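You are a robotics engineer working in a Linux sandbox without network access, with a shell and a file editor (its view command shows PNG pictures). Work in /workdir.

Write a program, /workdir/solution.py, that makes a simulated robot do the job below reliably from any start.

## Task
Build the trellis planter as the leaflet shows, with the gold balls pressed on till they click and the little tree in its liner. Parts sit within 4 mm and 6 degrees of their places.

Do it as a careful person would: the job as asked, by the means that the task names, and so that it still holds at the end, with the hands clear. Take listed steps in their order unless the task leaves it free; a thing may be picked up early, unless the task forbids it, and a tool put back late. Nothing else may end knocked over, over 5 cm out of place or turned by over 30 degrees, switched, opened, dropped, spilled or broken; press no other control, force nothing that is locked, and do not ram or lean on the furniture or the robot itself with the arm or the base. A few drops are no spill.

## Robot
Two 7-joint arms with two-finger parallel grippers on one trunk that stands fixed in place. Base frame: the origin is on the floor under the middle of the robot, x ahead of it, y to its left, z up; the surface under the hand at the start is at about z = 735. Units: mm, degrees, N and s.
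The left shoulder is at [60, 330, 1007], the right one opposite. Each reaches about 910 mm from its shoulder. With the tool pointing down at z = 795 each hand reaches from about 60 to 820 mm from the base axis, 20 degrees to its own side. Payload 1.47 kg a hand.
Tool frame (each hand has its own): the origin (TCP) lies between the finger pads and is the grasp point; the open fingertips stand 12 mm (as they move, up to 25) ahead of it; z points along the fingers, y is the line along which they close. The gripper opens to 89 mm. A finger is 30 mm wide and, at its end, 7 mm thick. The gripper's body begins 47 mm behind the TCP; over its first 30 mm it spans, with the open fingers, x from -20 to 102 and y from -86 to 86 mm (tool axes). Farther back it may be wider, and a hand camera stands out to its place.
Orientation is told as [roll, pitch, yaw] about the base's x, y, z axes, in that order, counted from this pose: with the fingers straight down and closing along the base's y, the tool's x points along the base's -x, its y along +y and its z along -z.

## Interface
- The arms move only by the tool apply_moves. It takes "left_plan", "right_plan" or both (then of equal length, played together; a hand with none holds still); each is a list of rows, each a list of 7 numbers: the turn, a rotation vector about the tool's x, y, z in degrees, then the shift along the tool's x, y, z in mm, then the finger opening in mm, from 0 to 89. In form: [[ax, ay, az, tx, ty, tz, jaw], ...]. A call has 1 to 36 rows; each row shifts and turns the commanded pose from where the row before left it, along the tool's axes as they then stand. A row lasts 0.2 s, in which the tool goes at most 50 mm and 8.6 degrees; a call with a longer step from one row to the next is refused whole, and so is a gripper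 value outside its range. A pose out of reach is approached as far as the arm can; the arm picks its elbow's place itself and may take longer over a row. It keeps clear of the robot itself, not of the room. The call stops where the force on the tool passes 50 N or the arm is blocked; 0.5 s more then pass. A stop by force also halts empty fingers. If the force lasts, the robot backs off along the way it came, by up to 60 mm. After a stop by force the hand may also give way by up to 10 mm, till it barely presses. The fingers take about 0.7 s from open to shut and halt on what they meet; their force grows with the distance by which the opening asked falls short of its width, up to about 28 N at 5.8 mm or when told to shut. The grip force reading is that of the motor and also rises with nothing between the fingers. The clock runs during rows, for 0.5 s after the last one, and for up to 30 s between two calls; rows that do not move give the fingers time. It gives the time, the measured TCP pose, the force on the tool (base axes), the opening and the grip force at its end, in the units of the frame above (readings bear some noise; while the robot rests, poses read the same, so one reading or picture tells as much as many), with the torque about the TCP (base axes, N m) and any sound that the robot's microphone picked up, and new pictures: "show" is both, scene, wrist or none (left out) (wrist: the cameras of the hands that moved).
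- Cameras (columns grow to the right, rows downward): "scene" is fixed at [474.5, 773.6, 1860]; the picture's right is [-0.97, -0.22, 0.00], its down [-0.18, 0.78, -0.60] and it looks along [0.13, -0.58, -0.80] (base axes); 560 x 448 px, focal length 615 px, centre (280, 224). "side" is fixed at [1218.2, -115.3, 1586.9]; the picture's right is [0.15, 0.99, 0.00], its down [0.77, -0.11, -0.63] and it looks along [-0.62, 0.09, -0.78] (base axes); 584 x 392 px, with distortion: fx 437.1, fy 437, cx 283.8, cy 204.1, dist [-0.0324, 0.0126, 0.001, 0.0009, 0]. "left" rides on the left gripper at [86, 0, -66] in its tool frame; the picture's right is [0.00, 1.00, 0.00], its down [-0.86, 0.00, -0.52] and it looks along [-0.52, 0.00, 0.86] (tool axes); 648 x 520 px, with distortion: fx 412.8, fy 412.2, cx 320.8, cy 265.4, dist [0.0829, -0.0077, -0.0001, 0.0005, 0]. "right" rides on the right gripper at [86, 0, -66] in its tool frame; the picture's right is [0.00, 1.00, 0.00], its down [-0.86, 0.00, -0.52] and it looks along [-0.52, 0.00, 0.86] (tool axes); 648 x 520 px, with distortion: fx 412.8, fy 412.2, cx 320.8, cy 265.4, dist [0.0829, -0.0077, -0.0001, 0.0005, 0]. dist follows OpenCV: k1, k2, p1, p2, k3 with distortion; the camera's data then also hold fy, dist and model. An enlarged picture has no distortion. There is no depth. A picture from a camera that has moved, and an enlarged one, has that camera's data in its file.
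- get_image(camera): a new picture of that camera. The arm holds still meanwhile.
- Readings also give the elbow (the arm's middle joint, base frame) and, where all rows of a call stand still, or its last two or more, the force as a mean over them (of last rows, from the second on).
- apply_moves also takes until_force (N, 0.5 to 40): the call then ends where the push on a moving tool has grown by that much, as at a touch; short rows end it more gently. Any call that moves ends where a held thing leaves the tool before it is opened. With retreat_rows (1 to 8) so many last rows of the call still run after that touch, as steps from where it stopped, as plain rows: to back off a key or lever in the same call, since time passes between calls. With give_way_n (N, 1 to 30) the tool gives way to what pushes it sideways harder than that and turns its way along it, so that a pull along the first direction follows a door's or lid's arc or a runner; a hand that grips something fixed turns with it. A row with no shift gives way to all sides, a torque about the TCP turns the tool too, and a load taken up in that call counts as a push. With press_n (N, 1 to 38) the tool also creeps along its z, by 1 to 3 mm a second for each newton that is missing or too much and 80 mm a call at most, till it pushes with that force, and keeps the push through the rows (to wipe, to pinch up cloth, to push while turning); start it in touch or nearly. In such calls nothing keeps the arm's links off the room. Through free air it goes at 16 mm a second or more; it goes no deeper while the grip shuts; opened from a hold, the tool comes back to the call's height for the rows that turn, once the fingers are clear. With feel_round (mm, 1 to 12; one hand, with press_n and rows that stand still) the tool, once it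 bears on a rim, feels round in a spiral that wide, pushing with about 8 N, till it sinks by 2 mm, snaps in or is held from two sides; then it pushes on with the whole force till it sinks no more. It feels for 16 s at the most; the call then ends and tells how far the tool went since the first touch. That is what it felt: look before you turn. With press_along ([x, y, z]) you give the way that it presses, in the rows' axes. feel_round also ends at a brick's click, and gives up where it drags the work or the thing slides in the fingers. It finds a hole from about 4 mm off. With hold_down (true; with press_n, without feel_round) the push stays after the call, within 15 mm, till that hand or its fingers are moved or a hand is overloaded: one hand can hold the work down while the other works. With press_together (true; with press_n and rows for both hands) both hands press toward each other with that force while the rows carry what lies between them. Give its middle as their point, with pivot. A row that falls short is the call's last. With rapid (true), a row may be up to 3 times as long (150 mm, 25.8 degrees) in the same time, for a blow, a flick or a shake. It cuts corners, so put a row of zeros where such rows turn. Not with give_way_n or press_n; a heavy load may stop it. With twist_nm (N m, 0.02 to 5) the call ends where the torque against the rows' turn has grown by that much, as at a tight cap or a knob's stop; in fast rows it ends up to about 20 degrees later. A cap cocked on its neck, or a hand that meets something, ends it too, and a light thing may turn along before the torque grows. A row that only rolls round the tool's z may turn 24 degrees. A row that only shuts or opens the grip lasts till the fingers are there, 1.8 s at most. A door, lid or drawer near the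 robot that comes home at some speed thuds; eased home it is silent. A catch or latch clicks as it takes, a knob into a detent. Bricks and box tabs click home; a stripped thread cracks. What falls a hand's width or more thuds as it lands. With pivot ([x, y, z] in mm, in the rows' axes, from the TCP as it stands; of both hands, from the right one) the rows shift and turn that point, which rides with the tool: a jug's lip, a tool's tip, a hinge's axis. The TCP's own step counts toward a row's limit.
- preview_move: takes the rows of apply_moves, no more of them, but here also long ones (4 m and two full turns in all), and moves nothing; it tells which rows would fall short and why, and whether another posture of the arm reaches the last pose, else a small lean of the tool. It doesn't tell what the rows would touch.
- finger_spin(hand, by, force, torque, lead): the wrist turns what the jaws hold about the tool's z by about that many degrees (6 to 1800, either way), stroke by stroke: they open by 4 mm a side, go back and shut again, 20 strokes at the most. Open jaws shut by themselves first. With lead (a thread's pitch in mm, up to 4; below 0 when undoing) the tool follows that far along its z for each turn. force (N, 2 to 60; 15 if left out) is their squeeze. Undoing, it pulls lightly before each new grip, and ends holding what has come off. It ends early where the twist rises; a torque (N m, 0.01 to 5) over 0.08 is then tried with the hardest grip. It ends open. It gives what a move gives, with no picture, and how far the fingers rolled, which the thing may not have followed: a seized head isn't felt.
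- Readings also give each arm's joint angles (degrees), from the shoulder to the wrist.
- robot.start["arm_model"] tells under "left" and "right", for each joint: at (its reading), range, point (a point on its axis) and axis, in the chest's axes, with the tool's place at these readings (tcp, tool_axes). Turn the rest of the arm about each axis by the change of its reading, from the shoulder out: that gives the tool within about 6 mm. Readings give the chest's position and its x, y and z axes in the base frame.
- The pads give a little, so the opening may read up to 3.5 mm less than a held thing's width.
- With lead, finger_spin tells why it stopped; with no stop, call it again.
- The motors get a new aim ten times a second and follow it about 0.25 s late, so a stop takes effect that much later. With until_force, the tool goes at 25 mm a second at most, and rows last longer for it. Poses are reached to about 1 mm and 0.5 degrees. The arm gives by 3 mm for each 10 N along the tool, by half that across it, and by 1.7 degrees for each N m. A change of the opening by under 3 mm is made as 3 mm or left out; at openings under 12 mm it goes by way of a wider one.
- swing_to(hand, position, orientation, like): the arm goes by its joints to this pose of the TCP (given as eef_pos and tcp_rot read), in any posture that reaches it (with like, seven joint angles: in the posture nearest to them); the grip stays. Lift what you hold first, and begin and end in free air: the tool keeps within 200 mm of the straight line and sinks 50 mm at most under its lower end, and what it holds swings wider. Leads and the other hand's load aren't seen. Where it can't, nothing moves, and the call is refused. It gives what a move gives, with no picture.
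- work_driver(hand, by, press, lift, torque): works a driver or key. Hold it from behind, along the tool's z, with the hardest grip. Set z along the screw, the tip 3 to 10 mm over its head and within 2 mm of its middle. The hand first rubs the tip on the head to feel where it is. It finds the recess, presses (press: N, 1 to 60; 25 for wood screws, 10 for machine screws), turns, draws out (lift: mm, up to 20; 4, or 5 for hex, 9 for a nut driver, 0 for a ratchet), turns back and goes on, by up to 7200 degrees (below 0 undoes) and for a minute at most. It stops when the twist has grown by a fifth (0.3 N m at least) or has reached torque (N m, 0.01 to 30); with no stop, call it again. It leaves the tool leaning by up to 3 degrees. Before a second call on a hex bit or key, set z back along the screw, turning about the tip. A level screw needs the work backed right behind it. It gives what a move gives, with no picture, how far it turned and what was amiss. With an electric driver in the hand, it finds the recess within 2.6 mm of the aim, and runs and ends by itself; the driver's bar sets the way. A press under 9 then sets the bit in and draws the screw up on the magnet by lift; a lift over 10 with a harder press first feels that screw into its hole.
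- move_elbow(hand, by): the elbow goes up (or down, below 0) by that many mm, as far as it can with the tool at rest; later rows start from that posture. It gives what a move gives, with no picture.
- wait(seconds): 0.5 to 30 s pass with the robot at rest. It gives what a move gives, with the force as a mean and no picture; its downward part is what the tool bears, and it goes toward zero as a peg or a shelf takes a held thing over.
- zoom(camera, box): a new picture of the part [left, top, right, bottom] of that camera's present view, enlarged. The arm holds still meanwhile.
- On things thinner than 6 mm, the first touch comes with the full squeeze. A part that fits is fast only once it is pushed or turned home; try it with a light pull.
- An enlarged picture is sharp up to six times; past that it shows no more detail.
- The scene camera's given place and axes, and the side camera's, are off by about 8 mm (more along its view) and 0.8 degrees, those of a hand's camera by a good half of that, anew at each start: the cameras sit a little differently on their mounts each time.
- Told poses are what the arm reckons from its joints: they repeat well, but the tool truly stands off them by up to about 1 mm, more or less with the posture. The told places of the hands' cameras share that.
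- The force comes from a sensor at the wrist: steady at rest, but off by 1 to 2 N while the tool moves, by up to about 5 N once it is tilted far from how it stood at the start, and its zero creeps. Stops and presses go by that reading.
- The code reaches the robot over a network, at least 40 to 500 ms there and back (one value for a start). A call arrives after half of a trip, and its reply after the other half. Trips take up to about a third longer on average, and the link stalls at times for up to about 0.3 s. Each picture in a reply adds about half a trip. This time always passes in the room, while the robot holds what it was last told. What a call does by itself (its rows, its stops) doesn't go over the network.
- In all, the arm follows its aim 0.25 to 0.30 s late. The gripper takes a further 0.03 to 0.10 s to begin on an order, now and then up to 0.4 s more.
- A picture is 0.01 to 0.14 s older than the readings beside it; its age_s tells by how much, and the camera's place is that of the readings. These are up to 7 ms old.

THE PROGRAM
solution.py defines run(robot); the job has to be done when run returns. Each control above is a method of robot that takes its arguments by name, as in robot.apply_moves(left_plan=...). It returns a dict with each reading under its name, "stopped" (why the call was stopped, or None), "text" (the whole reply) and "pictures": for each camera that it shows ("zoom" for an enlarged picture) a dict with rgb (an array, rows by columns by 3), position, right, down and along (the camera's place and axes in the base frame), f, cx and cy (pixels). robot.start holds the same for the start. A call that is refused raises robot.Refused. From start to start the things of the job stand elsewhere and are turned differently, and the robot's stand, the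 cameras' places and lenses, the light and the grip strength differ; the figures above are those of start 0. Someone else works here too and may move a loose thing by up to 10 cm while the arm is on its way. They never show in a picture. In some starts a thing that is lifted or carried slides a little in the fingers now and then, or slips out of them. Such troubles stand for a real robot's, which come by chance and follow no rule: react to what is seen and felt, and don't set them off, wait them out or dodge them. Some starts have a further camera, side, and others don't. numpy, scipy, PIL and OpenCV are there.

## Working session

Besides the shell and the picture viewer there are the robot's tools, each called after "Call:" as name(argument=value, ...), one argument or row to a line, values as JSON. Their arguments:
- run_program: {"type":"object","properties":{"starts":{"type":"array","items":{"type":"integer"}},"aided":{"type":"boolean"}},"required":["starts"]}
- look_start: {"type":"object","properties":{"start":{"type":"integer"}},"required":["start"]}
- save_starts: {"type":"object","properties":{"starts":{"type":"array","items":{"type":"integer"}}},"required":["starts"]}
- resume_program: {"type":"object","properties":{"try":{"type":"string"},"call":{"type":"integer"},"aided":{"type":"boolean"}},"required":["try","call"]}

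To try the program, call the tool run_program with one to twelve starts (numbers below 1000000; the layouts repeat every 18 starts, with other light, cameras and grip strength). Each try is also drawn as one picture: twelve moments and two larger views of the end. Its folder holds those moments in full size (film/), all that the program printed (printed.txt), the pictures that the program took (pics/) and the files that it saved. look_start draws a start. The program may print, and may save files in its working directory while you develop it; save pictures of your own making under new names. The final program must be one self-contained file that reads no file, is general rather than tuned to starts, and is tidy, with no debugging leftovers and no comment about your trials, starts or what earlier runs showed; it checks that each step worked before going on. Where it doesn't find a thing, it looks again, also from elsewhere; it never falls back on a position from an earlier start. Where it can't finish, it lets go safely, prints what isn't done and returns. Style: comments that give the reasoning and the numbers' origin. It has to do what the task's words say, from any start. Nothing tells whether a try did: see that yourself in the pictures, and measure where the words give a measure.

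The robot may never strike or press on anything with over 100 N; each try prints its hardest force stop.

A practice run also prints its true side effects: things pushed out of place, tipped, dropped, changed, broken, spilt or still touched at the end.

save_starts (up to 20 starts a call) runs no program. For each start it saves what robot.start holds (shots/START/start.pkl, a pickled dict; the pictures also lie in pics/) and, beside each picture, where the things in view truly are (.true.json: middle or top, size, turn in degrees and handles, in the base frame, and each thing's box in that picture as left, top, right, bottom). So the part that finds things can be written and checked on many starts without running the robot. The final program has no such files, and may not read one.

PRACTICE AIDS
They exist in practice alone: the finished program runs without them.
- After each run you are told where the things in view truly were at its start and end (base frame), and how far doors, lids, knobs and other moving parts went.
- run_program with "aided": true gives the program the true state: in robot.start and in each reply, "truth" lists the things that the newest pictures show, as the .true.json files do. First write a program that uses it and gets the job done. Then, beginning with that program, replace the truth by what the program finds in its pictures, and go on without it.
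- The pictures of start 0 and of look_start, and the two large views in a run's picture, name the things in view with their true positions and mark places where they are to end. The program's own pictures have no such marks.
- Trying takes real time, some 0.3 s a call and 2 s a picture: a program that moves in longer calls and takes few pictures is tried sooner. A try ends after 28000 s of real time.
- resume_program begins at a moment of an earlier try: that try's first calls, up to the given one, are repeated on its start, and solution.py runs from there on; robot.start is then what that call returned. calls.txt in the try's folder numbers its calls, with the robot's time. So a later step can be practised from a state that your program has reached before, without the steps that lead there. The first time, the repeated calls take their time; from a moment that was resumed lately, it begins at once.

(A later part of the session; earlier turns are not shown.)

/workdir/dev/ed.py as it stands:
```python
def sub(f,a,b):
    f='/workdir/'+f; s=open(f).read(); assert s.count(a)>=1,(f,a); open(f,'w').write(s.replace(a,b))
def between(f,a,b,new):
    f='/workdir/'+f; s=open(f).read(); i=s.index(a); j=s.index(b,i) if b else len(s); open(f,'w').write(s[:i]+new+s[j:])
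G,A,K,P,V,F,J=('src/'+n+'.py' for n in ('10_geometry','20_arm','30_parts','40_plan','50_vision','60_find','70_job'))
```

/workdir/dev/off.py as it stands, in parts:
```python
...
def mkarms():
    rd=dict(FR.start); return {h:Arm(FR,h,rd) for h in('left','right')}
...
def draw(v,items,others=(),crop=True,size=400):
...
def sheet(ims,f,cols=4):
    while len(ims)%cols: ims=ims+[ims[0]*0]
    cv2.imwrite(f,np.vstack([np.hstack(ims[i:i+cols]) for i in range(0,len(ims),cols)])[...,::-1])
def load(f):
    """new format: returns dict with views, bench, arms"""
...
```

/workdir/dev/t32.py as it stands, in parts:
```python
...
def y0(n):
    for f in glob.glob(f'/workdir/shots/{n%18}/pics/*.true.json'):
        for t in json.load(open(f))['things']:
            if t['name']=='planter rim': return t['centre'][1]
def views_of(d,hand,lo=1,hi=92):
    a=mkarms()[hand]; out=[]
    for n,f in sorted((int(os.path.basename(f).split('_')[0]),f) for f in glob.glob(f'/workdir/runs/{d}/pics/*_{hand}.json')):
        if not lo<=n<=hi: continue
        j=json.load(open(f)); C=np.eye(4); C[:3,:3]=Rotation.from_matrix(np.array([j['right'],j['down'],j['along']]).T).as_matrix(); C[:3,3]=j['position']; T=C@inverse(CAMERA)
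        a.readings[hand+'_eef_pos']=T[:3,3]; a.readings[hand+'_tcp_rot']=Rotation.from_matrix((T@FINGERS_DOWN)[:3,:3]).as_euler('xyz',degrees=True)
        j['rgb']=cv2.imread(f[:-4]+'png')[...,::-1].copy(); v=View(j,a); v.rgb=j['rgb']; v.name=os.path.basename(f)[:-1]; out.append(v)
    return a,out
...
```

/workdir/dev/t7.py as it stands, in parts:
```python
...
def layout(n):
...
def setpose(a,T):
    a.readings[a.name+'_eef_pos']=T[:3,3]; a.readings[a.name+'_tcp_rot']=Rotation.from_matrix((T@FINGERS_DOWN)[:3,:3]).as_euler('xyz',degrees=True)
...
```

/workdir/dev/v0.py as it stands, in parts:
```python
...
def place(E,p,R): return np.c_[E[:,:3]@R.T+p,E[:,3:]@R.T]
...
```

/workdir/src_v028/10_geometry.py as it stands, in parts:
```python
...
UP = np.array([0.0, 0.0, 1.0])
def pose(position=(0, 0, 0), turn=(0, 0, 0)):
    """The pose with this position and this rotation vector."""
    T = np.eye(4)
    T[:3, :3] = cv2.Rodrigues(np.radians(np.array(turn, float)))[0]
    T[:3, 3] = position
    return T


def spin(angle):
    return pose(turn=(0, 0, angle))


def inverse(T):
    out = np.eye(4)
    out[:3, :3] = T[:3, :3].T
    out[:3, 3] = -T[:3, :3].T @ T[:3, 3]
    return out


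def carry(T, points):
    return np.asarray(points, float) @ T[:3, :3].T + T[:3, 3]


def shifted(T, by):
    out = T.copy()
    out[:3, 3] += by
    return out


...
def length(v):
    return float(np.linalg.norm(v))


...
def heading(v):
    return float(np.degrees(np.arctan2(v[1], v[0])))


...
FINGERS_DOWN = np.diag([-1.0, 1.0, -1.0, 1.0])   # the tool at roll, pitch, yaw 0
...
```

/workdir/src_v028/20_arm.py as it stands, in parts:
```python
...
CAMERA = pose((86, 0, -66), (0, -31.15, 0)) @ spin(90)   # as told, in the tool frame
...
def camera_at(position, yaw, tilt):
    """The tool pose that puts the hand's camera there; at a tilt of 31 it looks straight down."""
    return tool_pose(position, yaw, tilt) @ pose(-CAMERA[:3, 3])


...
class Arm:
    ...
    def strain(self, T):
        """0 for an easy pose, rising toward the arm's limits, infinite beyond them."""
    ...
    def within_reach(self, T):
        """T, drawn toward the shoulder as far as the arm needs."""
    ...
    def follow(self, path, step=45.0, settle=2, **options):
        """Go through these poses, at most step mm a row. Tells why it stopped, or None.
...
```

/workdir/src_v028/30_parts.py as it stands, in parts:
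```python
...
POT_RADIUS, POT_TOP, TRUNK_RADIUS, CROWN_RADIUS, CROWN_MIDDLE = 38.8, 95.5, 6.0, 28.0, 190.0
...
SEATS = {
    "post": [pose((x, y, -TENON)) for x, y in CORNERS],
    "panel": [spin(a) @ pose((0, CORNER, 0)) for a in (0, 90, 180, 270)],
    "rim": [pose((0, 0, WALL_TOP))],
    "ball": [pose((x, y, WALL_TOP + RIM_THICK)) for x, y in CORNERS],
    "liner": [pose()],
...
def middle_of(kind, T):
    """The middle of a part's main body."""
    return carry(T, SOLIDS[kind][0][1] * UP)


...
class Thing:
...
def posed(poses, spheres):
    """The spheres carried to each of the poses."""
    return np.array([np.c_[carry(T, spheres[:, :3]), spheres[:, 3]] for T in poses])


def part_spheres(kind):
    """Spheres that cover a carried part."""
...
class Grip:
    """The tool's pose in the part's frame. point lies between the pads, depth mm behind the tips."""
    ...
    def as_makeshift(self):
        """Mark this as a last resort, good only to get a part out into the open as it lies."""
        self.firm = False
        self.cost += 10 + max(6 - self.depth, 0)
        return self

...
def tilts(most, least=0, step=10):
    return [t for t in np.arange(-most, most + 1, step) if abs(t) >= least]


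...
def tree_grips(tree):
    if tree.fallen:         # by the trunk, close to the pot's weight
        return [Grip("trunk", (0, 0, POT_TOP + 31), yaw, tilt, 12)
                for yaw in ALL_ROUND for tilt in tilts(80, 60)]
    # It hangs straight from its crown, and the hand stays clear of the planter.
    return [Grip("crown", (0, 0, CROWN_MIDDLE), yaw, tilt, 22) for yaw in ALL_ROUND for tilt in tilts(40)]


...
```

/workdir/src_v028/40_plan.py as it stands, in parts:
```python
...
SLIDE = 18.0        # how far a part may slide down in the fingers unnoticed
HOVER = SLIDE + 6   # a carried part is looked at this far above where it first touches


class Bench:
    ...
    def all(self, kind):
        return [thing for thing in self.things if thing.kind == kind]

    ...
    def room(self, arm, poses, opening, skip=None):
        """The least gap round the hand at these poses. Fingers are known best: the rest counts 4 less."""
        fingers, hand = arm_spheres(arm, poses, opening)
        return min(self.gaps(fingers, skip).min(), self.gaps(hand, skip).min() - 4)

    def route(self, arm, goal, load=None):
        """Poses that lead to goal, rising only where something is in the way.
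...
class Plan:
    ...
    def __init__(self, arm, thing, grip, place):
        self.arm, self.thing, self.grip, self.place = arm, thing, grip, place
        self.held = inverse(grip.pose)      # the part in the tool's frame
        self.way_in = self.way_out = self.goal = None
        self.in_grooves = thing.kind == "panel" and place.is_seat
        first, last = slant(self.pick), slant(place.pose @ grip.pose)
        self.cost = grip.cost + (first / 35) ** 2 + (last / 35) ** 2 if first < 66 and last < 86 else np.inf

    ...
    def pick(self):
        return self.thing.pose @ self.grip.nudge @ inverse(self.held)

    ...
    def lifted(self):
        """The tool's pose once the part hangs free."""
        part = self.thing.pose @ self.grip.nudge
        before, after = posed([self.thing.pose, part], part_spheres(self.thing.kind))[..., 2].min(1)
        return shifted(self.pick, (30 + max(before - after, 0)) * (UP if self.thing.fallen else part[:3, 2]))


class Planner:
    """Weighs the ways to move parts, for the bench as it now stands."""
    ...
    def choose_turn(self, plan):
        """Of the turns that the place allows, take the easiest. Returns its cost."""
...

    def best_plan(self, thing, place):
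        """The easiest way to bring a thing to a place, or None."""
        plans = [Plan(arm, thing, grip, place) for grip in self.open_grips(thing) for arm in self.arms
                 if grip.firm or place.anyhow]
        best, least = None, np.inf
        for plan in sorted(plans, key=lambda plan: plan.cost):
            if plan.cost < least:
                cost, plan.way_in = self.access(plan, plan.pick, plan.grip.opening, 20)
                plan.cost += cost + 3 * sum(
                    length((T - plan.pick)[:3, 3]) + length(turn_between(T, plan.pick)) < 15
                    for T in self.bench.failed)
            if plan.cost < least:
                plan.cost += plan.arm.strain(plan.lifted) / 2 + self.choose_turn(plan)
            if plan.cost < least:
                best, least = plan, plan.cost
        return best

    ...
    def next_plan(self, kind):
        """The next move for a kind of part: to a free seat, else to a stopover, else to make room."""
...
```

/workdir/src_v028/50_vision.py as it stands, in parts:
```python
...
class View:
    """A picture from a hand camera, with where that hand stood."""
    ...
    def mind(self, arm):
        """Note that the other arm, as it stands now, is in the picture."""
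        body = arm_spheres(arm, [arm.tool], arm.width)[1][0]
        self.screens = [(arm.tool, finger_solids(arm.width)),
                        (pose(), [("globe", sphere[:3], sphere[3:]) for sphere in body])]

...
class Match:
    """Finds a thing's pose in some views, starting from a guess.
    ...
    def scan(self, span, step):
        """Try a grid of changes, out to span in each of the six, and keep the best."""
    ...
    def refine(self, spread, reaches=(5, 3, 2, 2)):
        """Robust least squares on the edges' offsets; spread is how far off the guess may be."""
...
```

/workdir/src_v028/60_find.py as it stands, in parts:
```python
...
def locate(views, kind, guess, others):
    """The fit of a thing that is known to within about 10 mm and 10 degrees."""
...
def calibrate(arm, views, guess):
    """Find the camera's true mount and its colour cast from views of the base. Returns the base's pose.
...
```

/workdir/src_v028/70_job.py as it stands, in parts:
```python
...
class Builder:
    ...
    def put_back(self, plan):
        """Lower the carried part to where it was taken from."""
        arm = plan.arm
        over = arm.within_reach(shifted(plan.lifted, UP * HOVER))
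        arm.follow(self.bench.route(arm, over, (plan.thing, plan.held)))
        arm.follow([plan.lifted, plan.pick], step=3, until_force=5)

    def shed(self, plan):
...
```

```bash
cd /workdir && cat src/20_arm.py; cat src/60_find.py
```

```text
# --------------------------------------------------------------------------
# The arms
# --------------------------------------------------------------------------

# Link lengths, worked out from the joint points of robot.start["arm_model"].
UPPER_ARM, FOREARM, WRIST_OFFSET, HAND_LENGTH = 297.7, 351.2, 76.0, 247.0
STRETCH = 643.0         # shoulder to wrist; 6 mm short of the straight arm
WIDE_OPEN = 89.0
STILL = [0.0] * 6
CAMERA = pose((86, 0, -66), (0, -31.15, 0)) @ spin(90)   # as told, in the tool frame


class Trouble(Exception):
    """A step did not work out; the message says what was seen or felt."""


class Slipped(Trouble):
    """The hand no longer holds its part."""


def camera_at(position, yaw, tilt):
    """The tool pose that puts the hand's camera there; at a tilt of 31 it looks straight down."""
    return tool_pose(position, yaw, tilt) @ pose(-CAMERA[:3, 3])


def fingertip(opening):
    """How far the tips stand ahead of the TCP: they swing on 55 mm links from 12 to 25 mm."""
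    return float(np.sqrt(55.0 ** 2 - (opening / 2 - 9.0) ** 2)) - 30.0


class Arm:
    """One arm with its hand and camera. Both arms share one dict of the newest readings."""

    def __init__(self, robot, name, readings):
        self.robot, self.name, self.readings = robot, name, readings
        self.side = 1 if name == "left" else -1
        self.shoulder = (np.array(readings["arm_model"][name]["point"][0]) @ readings["chest axes"]
                         + readings["chest position"])
        self.ready = tool_pose(self.shoulder + [500, 70 * self.side, 80], 180)
        self.rest = self.ready          # later a pose from which it watches the planter
        self.jaw = WIDE_OPEN
        self.camera = CAMERA            # replaced by the calibration
        self.cast = np.zeros(3)         # the camera's colour cast, likewise
        self.bias = np.zeros(3)         # makes the two arms agree on where the base is
        self.heard = ""

    def reading(self, what):
        return self.readings[f"{self.name}_{what}"]

    @property
    def tool(self):
        roll, pitch, yaw = self.reading("tcp_rot")
        return tool_pose(self.reading("eef_pos") + self.bias, yaw, pitch, roll)

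    @property
    def width(self):
        return float(self.reading("width"))

    @property
    def rests(self):
        return length((self.tool - self.rest)[:3, 3]) < 5

    def posture(self, T):
        """With the elbow up: stretch, bend of the wrist, roll of the hand, wrist and elbow."""
        along = T[:3, 2]
        flange = T[:3, 3] - HAND_LENGTH * along
        fore = unit(flange - self.shoulder)
        for _ in range(3):
            outward = unit(fore - (fore @ along) * along)
            wrist = flange - WRIST_OFFSET * outward
            stretch = length(wrist - self.shoulder)
            line = (wrist - self.shoulder) / stretch
            a = min((stretch ** 2 + UPPER_ARM ** 2 - FOREARM ** 2) / (2 * stretch), UPPER_ARM)
            elbow = (self.shoulder + a * line
                     + np.sqrt(UPPER_ARM ** 2 - a * a) * unit(UP - line[2] * line))
            fore = unit(wrist - elbow)
        bend = angle(fore, along) * np.sign(outward @ (line + UP))
        return stretch, bend, heading(outward @ T[:3, :3]), wrist, elbow

    def strain(self, T):
        """0 for an easy pose, rising toward the arm's limits, infinite beyond them."""
        stretch, bend, roll, _, _ = self.posture(T)
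        # A straight wrist is singular, and the last joint ends at 175 degrees.
        if not 230 < stretch < STRETCH or not 20 < bend < 125 or abs(roll) > 150:
            return np.inf
        return (max(stretch - 610, 0) / 25 + max(35 - bend, 0) / 15
                + max(abs(roll) - 120, 0) / 30)

    def within_reach(self, T):
        """T, drawn toward the shoulder as far as the arm needs."""
        for _ in range(4):
            excess = self.posture(T)[0] - STRETCH
            if excess <= 0:
                break
            T = shifted(T, unit((self.shoulder - T[:3, 3]) * [1, 1, 0]) * (1.2 * excess + 1))
        return T

    def sweep(self, A, B):
        """Poses from A to B, with the hand rolling round the way that its last joint allows."""
        ends = []
        for T in (A, B):
            lean = lean_to(-T[:3, 2])
            yaw = heading(-(pose(turn=-lean) @ T)[:3, 0])
            near = heading(T[:3, 3] - self.shoulder) + 180 + self.posture(T)[2]
            ends.append(np.r_[T[:3, 3], lean, near + wrapped(yaw - near)])
        change = ends[1] - ends[0]
        count = int(max(length(change[:3]) / 30, length(change[3:]) / 7.5)) + 1
        steps = (ends[0] + change * (i + 1) / count for i in range(count))
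        return [pose(s[:3], s[3:6]) @ spin(s[6]) @ FINGERS_DOWN for s in steps]

    def follow(self, path, step=45.0, settle=2, **options):
        """Go through these poses, at most step mm a row. Tells why it stopped, or None.

        The rows count from the measured pose, so each move also mends what the last one missed.
        """
        rows, start = [], self.tool
        for goal in path:
            turn, shift = turn_between(start, goal), goal[:3, 3] - start[:3, 3]
            count = int(max(length(shift) / step, length(turn) / 8.4)) + 1
            for _ in range(count):
                axes = start[:3, :3]
                rows.append([*(turn @ axes / count).tolist(), *(shift @ axes / count).tolist()])
                start = shifted(turned(start, turn / count, start[:3, 3]), shift / count)
        rows += [STILL] * settle
        for first in range(0, len(rows), 36):      # a call takes 36 rows
            stopped = self.play(rows[first:first + 36], **options)
            if stopped:
                return stopped
        return None

    def play(self, rows, **options):
        plan = {f"{self.name}_plan": [[*row, self.jaw] for row in rows]}
        reply = self.robot.apply_moves(**plan, **options)
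        self.readings.update(reply)
        self.heard += reply.get("heard") or ""
        if "left the tool" in (reply["stopped"] or ""):
            raise Slipped("the part slipped out of the fingers")
        return reply["stopped"]

    def go(self, T, **options):
        return self.follow([T], **options)

    def travel(self, path, **options):
        """Follow a path that should be free, and check that the tool got to its end."""
        stopped = self.follow(path, **options)
        if not stopped and 2.5 < length((path[-1] - self.tool)[:3, 3]) < 25:
            stopped = self.go(path[-1], step=5, until_force=5)
        if stopped or length((path[-1] - self.tool)[:3, 3]) > 4:
            raise Trouble(f"the {self.name} arm did not arrive: {stopped or 'it fell short'}")

    def set_jaw(self, opening):
        self.jaw = float(opening)
        self.play([STILL])

    @property
    def wound_up(self):
        """Whether the shoulder has flipped over, as it may when the elbow passes straight above it.

        The elbow is then just where it would be otherwise, but the first joint is near its end.
        """
        joints = self.reading("joint angles")
        return abs(joints[0]) > 100 or abs(joints[2]) > 100

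    def get_ready(self):
        """Swing to the ready pose, with the elbow up and all joints in mid range."""
        if self.tool[2, 3] < self.ready[2, 3] - 20:     # a swing may sag by 50 mm
            self.go(self.within_reach(shifted(self.tool, UP * (self.ready - self.tool)[2, 3])))
        self.readings.update(self.robot.swing_to(
            hand=self.name, position=(self.ready[:3, 3] - self.bias).tolist(),
            orientation=[0, 0, 180], like=[0, 10, 0, 90, 0, 80, 0]))

    def look(self, around=None):
        """A picture from this hand, once it has come to rest; enlarged round some points if given."""
        self.readings.update(self.robot.wait(seconds=0.5))
        if around is None:
            return View(self.robot.get_image(camera=self.name)["pictures"][self.name], self)
        whole = View(self.robot.start["pictures"][self.name], self)
        pixels = np.clip(whole.project(around), 0, whole.size)
        half = whole.size / 2 * np.clip((np.ptp(pixels, axis=0) / whole.size).max(), 0.25, 1)
        middle = np.clip((pixels.min(0) + pixels.max(0)) / 2, half, whole.size - half)
        corners = [round(c) for c in (*(middle - half), *(middle + half))]
        return View(self.robot.zoom(camera=self.name, box=corners)["pictures"]["zoom"], self)


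# --------------------------------------------------------------------------
# Finding things on the table
# --------------------------------------------------------------------------

CELL = 2.5
FIELD = np.stack(np.meshgrid(np.arange(420, 1000, CELL), np.arange(-740, 740, CELL),
                             indexing="ij"), -1)       # all of the table that the arms can reach
COLOUR = {"ball": "gold", "liner": "zinc", "tree": "green"}     # the rest is painted sage
SAGE = np.array([-0.11, 0, -0.25])      # its usual log ratios to green


# How each kind can rest: its pose over the support, the height of a telling cross-section,
# and the turn about the vertical after which it looks the same.
RESTS = {
    "base": [(pose((0, 0, BASE_THICK)), BASE_THICK - 1, 90)],
    "tree": [(pose(), POT_TOP - 10, 1), (LYING["tree"], POT_RADIUS, 360)],
    "liner": [(pose(), LINER_TOP - 2, 1)],
    "rim": [(pose((0, 0, 14)), 20, 90), (pose(), 7, 90)],     # on its rack, or off it
    "panel": [(pose(), PANEL_TOP - 4, 180)],
    "post": [(pose(), POST_TOP - 12, 90)],
    "ball": [(pose(), BALL_MIDDLE, 1), (LYING["ball"], BALL_RADIUS, 360)],
}


def at_height(plane, z):
    return np.dstack([plane, np.full(plane.shape[:2], z)])


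def colour_slice(views, colour, z):
    """For each cell of the table at height z: how much of the colour the views show there.

    Only what really is at that height shows in all of them at the same cell.
    """
    total = sum(sample(view.colour(colour), view.project(at_height(FIELD, z))) for view in views)
    return (total[..., 0] / np.maximum(total[..., 1], 2)) ** 2


def candidates(bench, views, kind, support, rest, height, period):
    """Rough poses where the colour has the shape of the part's cross-section, the best first."""
    patch = np.stack(np.meshgrid(*[np.arange(-60, 61) * CELL] * 2, indexing="ij"), -1)
    colours = colour_slice(views, COLOUR.get(kind, "sage"), support + height)
    yaws, scores = np.arange(0, period, 10), []
    for yaw in yaws:
        inside = Thing(kind, spin(yaw) @ rest).distance(at_height(patch, height)) < 0.3
        around = ndimage.binary_dilation(inside, iterations=5) & ~inside
        scores.append(cv2.filter2D(colours, -1, inside / inside.sum() - around / around.sum()))
    best = np.max(scores, 0)
    peaks = zip(*np.nonzero((best == ndimage.maximum_filter(best, 15)) & (best > 0.1)
                            & (FIELD[..., 0] > bench.front)))
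    for i, j in sorted(peaks, key=lambda cell: -best[cell]):
        yaw = yaws[np.argmax([score[i, j] for score in scores])]
        T = pose((*FIELD[i, j], support), (0, 0, yaw)) @ rest
        if not bench.occupied(kind, T):
            yield T


def locate(views, kind, guess, others):
    """The fit of a thing that is known to within about 10 mm and 10 degrees."""
    middle = middle_of(kind, guess)
    match = Match([view for view in views if view.sees(middle[None])[0]], kind, guess,
                  others, pose(middle, (0, 0, heading(guess[:3, 1]) - 90)))
    if kind == "panel":     # it may lean in its slot, or stand on top of a rack
        match.scan((4, 10, 8, 9, 0, 5), (2, 2, 8, 3, 1, 5)).scan((4, 6, 12, 4, 0, 0), 2)
        return match.refine((8, 8, 8, 4, 1, 8))
    match.scan((6, 6, 10, 0, 0, 6), (2, 2, 5, 1, 1, 6))
    if kind == "ball":      # only its small neck tells which way it lies
        match.scan((1.5, 1.5, 0, 0, 0, 60), (1.5, 1.5, 1, 1, 1, 10))
    return match.refine((8, 8, 8, 1, 1, 8), (6, 4, 3, 2, 2))


def accept(bench, matches, least):
    """Add the best of these fits to the bench, as far as such things are missing."""
    for match in sorted(matches, key=lambda match: -match.quality):
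        kind, T = match.kind, match.pose
        lowest = min(carry(T, part_spheres(kind)[:, :3]), key=lambda point: point[2])
        ok = (match.quality > least and bench.missing(kind) and not bench.occupied(kind, T)
              and lowest[2] > bench.support(lowest) - 2
              # What one picture alone shows may be at any distance.
              and match.count > 1.3 * max(len(view.visible_edges(kind, T, ())) for view in match.views))
        DEBUG(kind, ok, match.quality, T, match.count)
        if ok:
            bench.add(kind, bench.settled(kind, T))


def resting_fits(bench, views, kind, support):
    """Fits for things of a kind that rest in a usual way at about that height."""
    for way in RESTS[kind]:
        for guess in itertools.islice(candidates(bench, views, kind, support, *way), bench.missing(kind) + 6):
            guess = shifted(guess, UP * (bench.support(middle_of(kind, guess)) - support))
            rack = [Thing(f"{kind} rack", guess)] if kind in ("post", "panel") else []     # it may hide the foot
            match = locate(views, kind, guess, bench.others() + rack)
            middle = middle_of(kind, match.pose)
            # A lying ball looks much like a standing one, but its middle is 9 mm lower.
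            afloat = middle[2] - middle_of(kind, way[0])[2] - bench.support(middle)
            match.quality -= 0.2 * (kind == "ball" and abs(afloat) > 4.5)
            yield match


def unexplained(bench, views, kind):
    """Points above the table, and how surely each has the part's colour without being a known thing."""
    colour = COLOUR.get(kind, "sage")
    alike = [thing for thing in bench.things if thing.kind in RESTS and COLOUR.get(thing.kind, "sage") == colour]
    middle = bench.all("board")[0].position
    axes = [np.arange(low, high, 2 * CELL) for low, high in ((-240, 220), (-500, 500), (-BOARD_THICK, 170))]
    points = np.stack(np.meshgrid(*axes, indexing="ij"), -1) + middle
    total = sum(sample(cv2.GaussianBlur(view.colour(colour, alike), (0, 0), 2),
                       view.project(points.reshape(len(points), -1, 3))) for view in views)
    # Where no view is clear, as among the walls of the planter, it may or may not be.
    volume = ((total[..., 0] + 0.3) / (total[..., 1] + 0.6)).reshape(points.shape[:3]) ** 3
    return points, volume - 0.7 * ndimage.gaussian_filter(volume, (6, 6, 0))    # broad patches are no parts


def strewn_poses(bench, views, kind):
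    """Rough poses for a part that lies any way: random ones, shaken till they fill the colour."""
    points, volume = unexplained(bench, views, kind)
    middle = middle_of(kind, np.eye(4))
    body = part_spheres(kind)[:, :3] - middle
    if kind == "panel":     # only its frame has the colour
        body = body[np.abs(body).max(1) > 40]
    random, count = np.random.default_rng(0), 400

    def filled(places, turns):
        cells = (body @ turns.as_matrix().transpose(0, 2, 1) + places[:, None] - points[0, 0, 0]) / (2 * CELL)
        return ndimage.map_coordinates(volume, cells.T, order=1).mean(0)

    weights = volume.clip(0).ravel().astype(float) ** 3
    places = points.reshape(-1, 3)[random.choice(len(weights), count, p=weights / weights.sum())]
    turns = Rotation.from_quat(random.normal(size=(count, 4)))
    places -= turns.apply(random.choice(body, count))
    scores = filled(places, turns)
    for size in np.geomspace(20, 1.5, 300):
        new_places = places + random.normal(0, size / 2, (count, 3))
        new_turns = Rotation.from_rotvec(random.normal(0, size, (count, 3)), degrees=True) * turns
        new_scores = filled(new_places, new_turns)
        better = (new_scores > scores)[:, None]
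        places, scores = np.where(better, new_places, places), np.maximum(scores, new_scores)
        turns = Rotation.from_quat(np.where(better, new_turns.as_quat(), turns.as_quat()))
    clouds = []
    for i in np.argsort(-scores):
        cloud = turns[i].apply(body) + places[i]
        if all(np.linalg.norm(cloud[:, None] - other, axis=2).min(1).max() > 20 for other in clouds):
            clouds.append(cloud)
            yield pose(places[i], turns[i].as_rotvec(degrees=True)) @ pose(-middle)


def free_fit(views, kind, guess, others, steps):
    """The fit of a thing that may be off in all six ways, searched in ever finer steps."""
    middle = middle_of(kind, guess)
    match = Match([view for view in views if view.sees(middle[None])[0]], kind, guess, others,
                  shifted(guess, middle - guess[:3, 3]))
    for step in steps:
        if kind == "post":      # which may be rolled any way
            match.scan((step, step, 0, step, step, 45), (step, step, 1, step, step, 15))
        match.scan((3 * step,) * 3 + (0,) * 3, step).scan((0,) * 3 + (3 * step,) * 3, step)
        match.refine((10,) * 6, (5, 3)).scan((0, 0, 24, 0, 0, 0), 1.5)
    return match.refine((10,) * 6)


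def strewn_fits(bench, views, kind):
    """Fits for parts that have fallen and lie on or against other things."""
    for rough in itertools.islice(strewn_poses(bench, views, kind), 7 + bench.missing(kind)):
        DEBUG("rough " + kind, False, 0, rough)
        found = free_fit(views, kind, rough, bench.others(), (5, 3, 2)).pose
        for turn in QUARTERS if kind in ("panel", "ball") else HALVES:  # its ends look much alike
            match = free_fit(views, kind, tumbled(kind, found, turn), bench.others(), ())
            # In doubt, a part is taken to be right side up. Any gold speck fits a ball a little.
            match.quality -= 0.04 * (1 - match.pose[2, 2]) + 0.15 * (kind == "ball")
            yield match


def take_stock(bench, views):
    """Find all parts that are not accounted for: on table or board, on the base, else anywhere."""
    kinds, doubtful = [kind for kind in RESTS if kind in SEATS], []
    for support in (bench.table + 7, bench.base.position[2]):
        for kind in filter(bench.missing, kinds):
            matches = list(resting_fits(bench, views, kind, support))
            accept(bench, matches, 0.55 if kind == "ball" else 0.62)
            doubtful += matches
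    for kind in filter(bench.missing, kinds):
        doubtful += strewn_fits(bench, views, kind)
    accept(bench, doubtful, 0.53)


def DEBUG(*a): pass


def calibrate(arm, views, guess):
    """Find the camera's true mount and its colour cast from views of the base. Returns the base's pose.

    The told mount is several mm off, and the sockets leave half a millimetre.
    """
    marks = np.array([(k * x, k * y, 0) for x, y in CORNERS for k in (0.8, BASE_HALF / CORNER)])
    seen = []
    for view in views:
        if view.sees(carry(guess, marks)).mean() > 0.7:
            match = Match([view], "base", guess).scan((21, 21, 12, 0, 0, 0), (3, 3, 6, 1, 1, 1))
            if match.refine((20, 20, 20, 2, 2, 5), (10, 6, 3, 2, 2)).quality > 0.7:
                seen.append((view, view.project(carry(match.pose, marks))))
    if len(seen) < 2:
        raise Trouble(f"the {arm.name} hand did not see enough of the base")

    def unpack(x):
        return CAMERA @ pose(x[:3], x[3:6]), levelled(guess) @ pose(x[6:9], (0, 0, x[9]))

    def misfit(x):
        camera, base = unpack(x)
        errors = [(view.project(carry(base, marks), view.tool @ camera) - pixels).ravel()
                  for view, pixels in seen]
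        # The last terms hold what the views leave open near the told mount.
        return np.concatenate(errors + [x[:3] / 8, x[3:6]])

    result = optimize.least_squares(misfit, np.zeros(10))
    DEBUG("cal", len(seen), result)
    arm.camera, base = unpack(result.x)
    paint = np.vstack([sample(view.logs, view.project(carry(base, marks / 2))[None])[0] for view, _ in seen])
    arm.cast = np.median(paint - paint[:, 1:2], axis=0) - SAGE
    return base
```

```bash
cd /workdir/dev && cat t32.py | head -30; cat > t37.py <<'E'
"""the tree lies with its crown against the planter"""
from t7 import *
import t7
def case(n):
    rng=np.random.default_rng(n); b=layout(13); arms=list(mkarms().values())
    for k in('post','panel','rim','ball','liner'):
        for t,s in zip(b.all(k),SEATS[k]): t.pose=b.base.pose@s; t.seat=s
    t=b.all('tree')[0]; t.pose=pose(np.array((614,-175,786))+rng.normal(0,1.5,3)*(n>0),(0,0,185))@pose(turn=(85,0,0))@pose((0,0,-108))
    for a in arms:
        off=np.array([-300,400*a.side,330]); a.rest=camera_at(b.base.position+off,heading(-off),-35); setpose(a,a.rest)
    return b,t,arms
if __name__=='__main__':
  for n in map(int,sys.argv[1:]):
    b,t,arms=case(n); t0=time.time()
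    p=Planner(b,arms).next_plan('tree'); a=p.arm; a.jaw=0; a.readings[a.name+'_width']=p.grip.width
    print(n,a.name,p.place.is_seat,p.goal[:3,3],'crown',carry(t.pose,(0,0,190)),'pick',p.pick[:3,3],p.pick[:3,2],'lift',(p.lifted-p.pick)[:3,3],'%.0f'%(time.time()-t0))
    setpose(a,p.lifted)
    for name,T in(('hover',a.within_reach(shifted(p.goal@p.grip.pose,UP*(p.place.entry+HOVER)))),('back',shifted(p.lifted,UP*HOVER))):
        try: r=b.route(a,T,(t,p.held)); print('  ',name,'ok',len(r),max(x[2,3] for x in r))
        except Trouble as e: print('  ',name,e)
E
python3 t37.py 0 1 2; ls ../runs/028_start90/pics | grep png | tail -48 | head -14 | tr '\n' ' '; cat ../runs/028_start90/pics/$(ls ../runs/028_start90/pics | grep zoom.json | tail -1)
```

```text
from off import *
import lib
Y0={}
def y0(n):
    for f in glob.glob(f'/workdir/shots/{n%18}/pics/*.true.json'):
        for t in json.load(open(f))['things']:
            if t['name']=='planter rim': return t['centre'][1]
def views_of(d,hand,lo=1,hi=92):
    a=mkarms()[hand]; out=[]
    for n,f in sorted((int(os.path.basename(f).split('_')[0]),f) for f in glob.glob(f'/workdir/runs/{d}/pics/*_{hand}.json')):
        if not lo<=n<=hi: continue
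        j=json.load(open(f)); C=np.eye(4); C[:3,:3]=Rotation.from_matrix(np.array([j['right'],j['down'],j['along']]).T).as_matrix(); C[:3,3]=j['position']; T=C@inverse(CAMERA)
        a.readings[hand+'_eef_pos']=T[:3,3]; a.readings[hand+'_tcp_rot']=Rotation.from_matrix((T@FINGERS_DOWN)[:3,:3]).as_euler('xyz',degrees=True)
        j['rgb']=cv2.imread(f[:-4]+'png')[...,::-1].copy(); v=View(j,a); v.rgb=j['rgb']; v.name=os.path.basename(f)[:-1]; out.append(v)
    return a,out
marks = np.array([(k * x, k * y, 0) for x, y in CORNERS for k in (0.8, BASE_HALF / CORNER)])
def seen_of(vs,guess):
    seen=[]
    for view in vs:
        if view.sees(carry(guess, marks)).mean() > 0.7:
            m = Match([view], "base", guess).scan((21, 21, 12, 0, 0, 0), (3, 3, 6, 1, 1, 1))
            if m.refine((20, 20, 20, 2, 2, 5), (10, 6, 3, 2, 2)).quality > 0.7: seen.append((view, view.project(carry(m.pose, marks)),m))
    return seen
def solve(seen,guess,wf=1e3,wt=1e3):
    def misfit(x):
        camera,base=CAMERA @ pose(x[:3], x[3:6]), guess @ pose(x[6:9], (x[11], x[12], x[9]))
        e=[(v.centre+(v.project(carry(base, marks), v.tool @ camera)-v.centre)*(1+x[10]/100) - p).ravel() for v,p,_ in seen]
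        return np.concatenate(e+[x[:3]/8,x[3:6],[x[10]*wf],x[11:13]*wt])
    r=optimize.least_squares(misfit,np.zeros(13)); return r
if __name__=='__main__':
0 right False [ 690. -220.  745.] crown [606.9 -93.6 793.1] pick [ 612.3 -155.5  800.5] [ 0.  -0.1 -1. ] lift [ 0.  0. 30.] 0
   hover no clear way for the arm
   back no clear way for the arm
632_right.png 634_zoom.png 637_right.png 639_zoom.png 649_right.png 651_zoom.png 654_right.png 656_left.png 664_right.png 666_zoom.png 676_right.png 678_zoom.png 684_left.png 687_left.png {"position": [312.7, 390.9, 1097.1], "right": [0.7973, 0.6037, -0.0009], "down": [0.2456, -0.3231, 0.9139], "along": [0.5513, -0.7288, -0.4059], "f": 988.9, "cx": 325.9, "cy": 298.4, "age_s": 0.025}Traceback (most recent call last):
  File "/workdir/dev/t37.py", line 15, in <module>
    p=Planner(b,arms).next_plan('tree'); a=p.arm; a.jaw=0; a.readings[a.name+'_width']=p.grip.width
  File "/tmp/lib10392/lib.py", line 962, in next_plan
    raise Trouble(f"neither hand can take a {kind} from where it is")
lib.Trouble: neither hand can take a tree from where it is
```

```bash
cd /workdir/dev && cat > e96.py <<'E'
from ed import *
sub(K,'''        return [Grip("trunk", (0, 0, POT_TOP + 31), yaw, tilt, 12)
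                for yaw in ALL_ROUND for tilt in tilts(80, 60)]
''','''        slanted, square = ([Grip("trunk", (0, 0, POT_TOP + 31), yaw, tilt, 12)
                            for yaw in ALL_ROUND for tilt in tilts(*span)] for span in ((80, 60), (100, 90)))
        return slanted + [grip.as_makeshift() for grip in square]
''')
sub(P,'''        self.way_in = self.way_out = self.goal = None
''','''        self.way_in = self.way_out = self.goal = None
        self.sidestep = np.zeros(3)         # how far the part moves aside as it is lifted
''')
sub(P,'''        return shifted(self.pick, (30 + max(before - after, 0)) * (UP if self.thing.fallen else part[:3, 2]))
''','''        way = UP if self.thing.fallen else part[:3, 2]
        return shifted(self.pick, (LIFT + max(before - after, 0)) * way + self.sidestep)
''')
sub(P,'''HOVER = SLIDE + 6   # a carried part is looked at this far above where it first touches
''','''HOVER = SLIDE + 6   # a carried part is looked at this far above where it first touches
LIFT = 30.0         # raised this far, a part is well out of its rack
''')
sub(P,'''    def best_plan(self, thing, place):
''','''    def sidestep(self, thing):
        """The level shift that gets a fallen part out from under something, such as the planter's rim."""
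        def gaps(shifts):
            poses = [shifted(thing.pose, shift) for shift in shifts]
            return self.bench.gaps(posed(poses, part_spheres(thing.kind)), thing)

        def merit(aside):
            at_rest, rising = gaps([0 * UP, (aside + LIFT * UP) / 2])
            scrapes = (rising < np.minimum(at_rest, 0) - 1).any()
            overhead = gaps([aside + UP * h for h in np.arange(LIFT, 170, 15)]).min()
            return -np.inf if scrapes else min(overhead, 10) - length(aside) / 10

        key = "sidestep", thing, thing.pose.tobytes()
        if key not in self.weighed:
            asides = [np.zeros(3)]
            if thing.fallen and merit(asides[0]) < 0:
                asides += [carry(spin(a), (by, 0, 0)) for by in (15, 30, 45) for a in range(0, 360, 45)]
            self.weighed[key] = max(asides, key=merit)
        return self.weighed[key]

    def best_plan(self, thing, place):
''')
sub(P,'''                plan.cost += plan.arm.strain(plan.lifted) / 2 + self.choose_turn(plan)
''','''                plan.sidestep = self.sidestep(thing)
                if plan.sidestep.any() and self.bench.room(plan.arm, [plan.lifted], plan.grip.width, thing) < 0.5:
                    continue
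                plan.cost += plan.arm.strain(plan.lifted) / 2 + self.choose_turn(plan)
''')
sub(J,'''        """Lower the carried part to where it was taken from."""
        arm = plan.arm
        over = arm.within_reach(shifted(plan.lifted, UP * HOVER))
        arm.follow(self.bench.route(arm, over, (plan.thing, plan.held)))
        arm.follow([plan.lifted, plan.pick], step=3, until_force=5)
''','''        """Lower the carried part to where it was taken from; if no way leads there, straight down."""
        arm, down = plan.arm, [plan.lifted, plan.pick]
        over = arm.within_reach(shifted(plan.lifted, UP * HOVER))
        try:
            across = self.bench.route(arm, over, (plan.thing, plan.held))
        except Trouble:
            across, down = [], [shifted(arm.tool, UP * (plan.pick - arm.tool)[2, 3])]
        arm.follow(across)
        arm.follow(down, step=3, until_force=5)
''')
E
python3 e96.py; cat > t38.py <<'E'
from t32 import *
d=sys.argv[1]; g=pose((615,y0(int(d.split('start')[1])),767)); R={}
for h in('left','right'):
    a,vs=views_of(d,h); R[h]=a,calibrate(a,vs,g)
mid=(R['left'][1]+R['right'][1])[:3,3]/2; arms={h:a for h,(a,T) in R.items()}
for h,(a,T) in R.items(): a.bias=mid-T[:3,3]
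print('base',mid)
def view(name,hand,width=89):
    f=f'/workdir/runs/{d}/pics/{name}.json'; a=arms[hand]
    j=json.load(open(f)); C=np.eye(4); C[:3,:3]=Rotation.from_matrix(np.array([j['right'],j['down'],j['along']]).T).as_matrix(); C[:3,3]=j['position']; T=C@inverse(CAMERA)
    a.readings[hand+'_eef_pos']=T[:3,3]; a.readings[hand+'_tcp_rot']=Rotation.from_matrix((T@FINGERS_DOWN)[:3,:3]).as_euler('xyz',degrees=True); a.readings[hand+'_width']=width
    j['rgb']=cv2.imread(f[:-4]+'png')[...,::-1].copy(); v=View(j,a); v.rgb=j['rgb']; v.name=name+'.png'; return v
kind=sys.argv[2]; names=sorted((os.path.basename(f)[:-5] for f in glob.glob(f'/workdir/runs/{d}/pics/*.json') if 'true' not in f),key=lambda s:int(s.split('_')[0]))
i=[k for k,n in enumerate(names) if 'zoom' in n][int(sys.argv[3]) if len(sys.argv)>3 else -1]; h=names[i-1].split('_')[1]; o='left' if h=='right' else 'right'
vs=[view(names[i-1],h,89 if kind=='tree' else 12),view(names[i],o)]; vs[1].mind(arms[h])
base=Thing('base',pose(mid)); oth=[base]+[Thing(k,base.pose@s) for k in list(SEATS)[:list(SEATS).index(kind)] for s in SEATS[k]]; T=base.pose@SEATS[kind][0]
m=Match(vs[1:],'base',base.pose,oth[1:]+[Thing(kind,T)]).scan((5,5,0,0,0,0),1).refine((3,3,1.5,0,0,.3))
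if m.quality>.5 and m.count>20: vs[1].told=base.pose@inverse(m.pose)@vs[1].told
fr=shifted(T,middle_of(kind,T)-T[:3,3])
m=Match(vs,kind,T,oth,fr).scan((3,3,6,0,0,0),1.5).refine((3,3,3,1,1,3)); print(d,names[i],'sighting %.2f'%m.quality,m.count,m.change)
ims=[draw(v,[(kind,m.pose,(255,0,0))],oth) for v in vs]
sv=[view(n,n.split('_')[1]) for n in names[i+1:i+13] if 'zoom' not in n]
if len(sv)==12:
    m=locate(sv,kind,T,oth); print('survey %.2f'%m.quality,m.count,m.change); ims+=[draw(v,[(kind,m.pose,(255,0,0))],oth) for v in m.views[:4]]
pickle.dump((vs,sv,oth,T),open(f'/tmp/s_{d}_{kind}.pkl','wb'))
sheet(ims,f'/tmp/s_{d}.png',3)
E
(python3 t38.py 028_start90 tree > /tmp/b1.txt 2>&1 &); timeout 100 python3 t37.py 0 1 2 3; sleep 3; cat /tmp/b1.txt
```

```text
0 right False [ 690. -220.  745.] crown [606.9 -93.6 793.1] pick [ 612.3 -155.5  800.5] [ 0.  -0.1 -1. ] lift [  0. -30.  30.] 1
   hover ok 17 920.4813447618143
   back ok 5 854.4813447618143
1 right False [ 690.  -169.3  782.4] crown [607.4 -92.4 793.6] pick [ 613.  -156.5  801. ] [-0.   0.1 -1. ] lift [  0. -30.  30.] 1
   hover ok 28 851.5276902779386
   back ok 5 854.9770003760893
2 right False [ 690. -220.  745.] crown [607.2 -94.4 792.5] pick [ 612.6 -156.3  799.9] [ 0.  -0.1 -1. ] lift [  0. -30.  30.] 0
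   hover ok 17 919.8617494467264
   back ok 5 853.8617494467264
3 right False [ 690. -250.  745.] crown [609.9 -97.5 793.8] pick [ 615.4 -159.4  801.1] [ 0.  -0.1 -1. ] lift [  0. -30.  30.] 0
   hover ok 17 921.108493031903
   back ok 5 855.108493031903
base [614.6  -9.4 767.5]
028_start90 678_zoom sighting 0.50 104 [-4.  -2.9  4.3  0.   0.6  0. ]
survey 0.74 105 [-0.   0.1  1.2  0.1  0.8  0. ]
```

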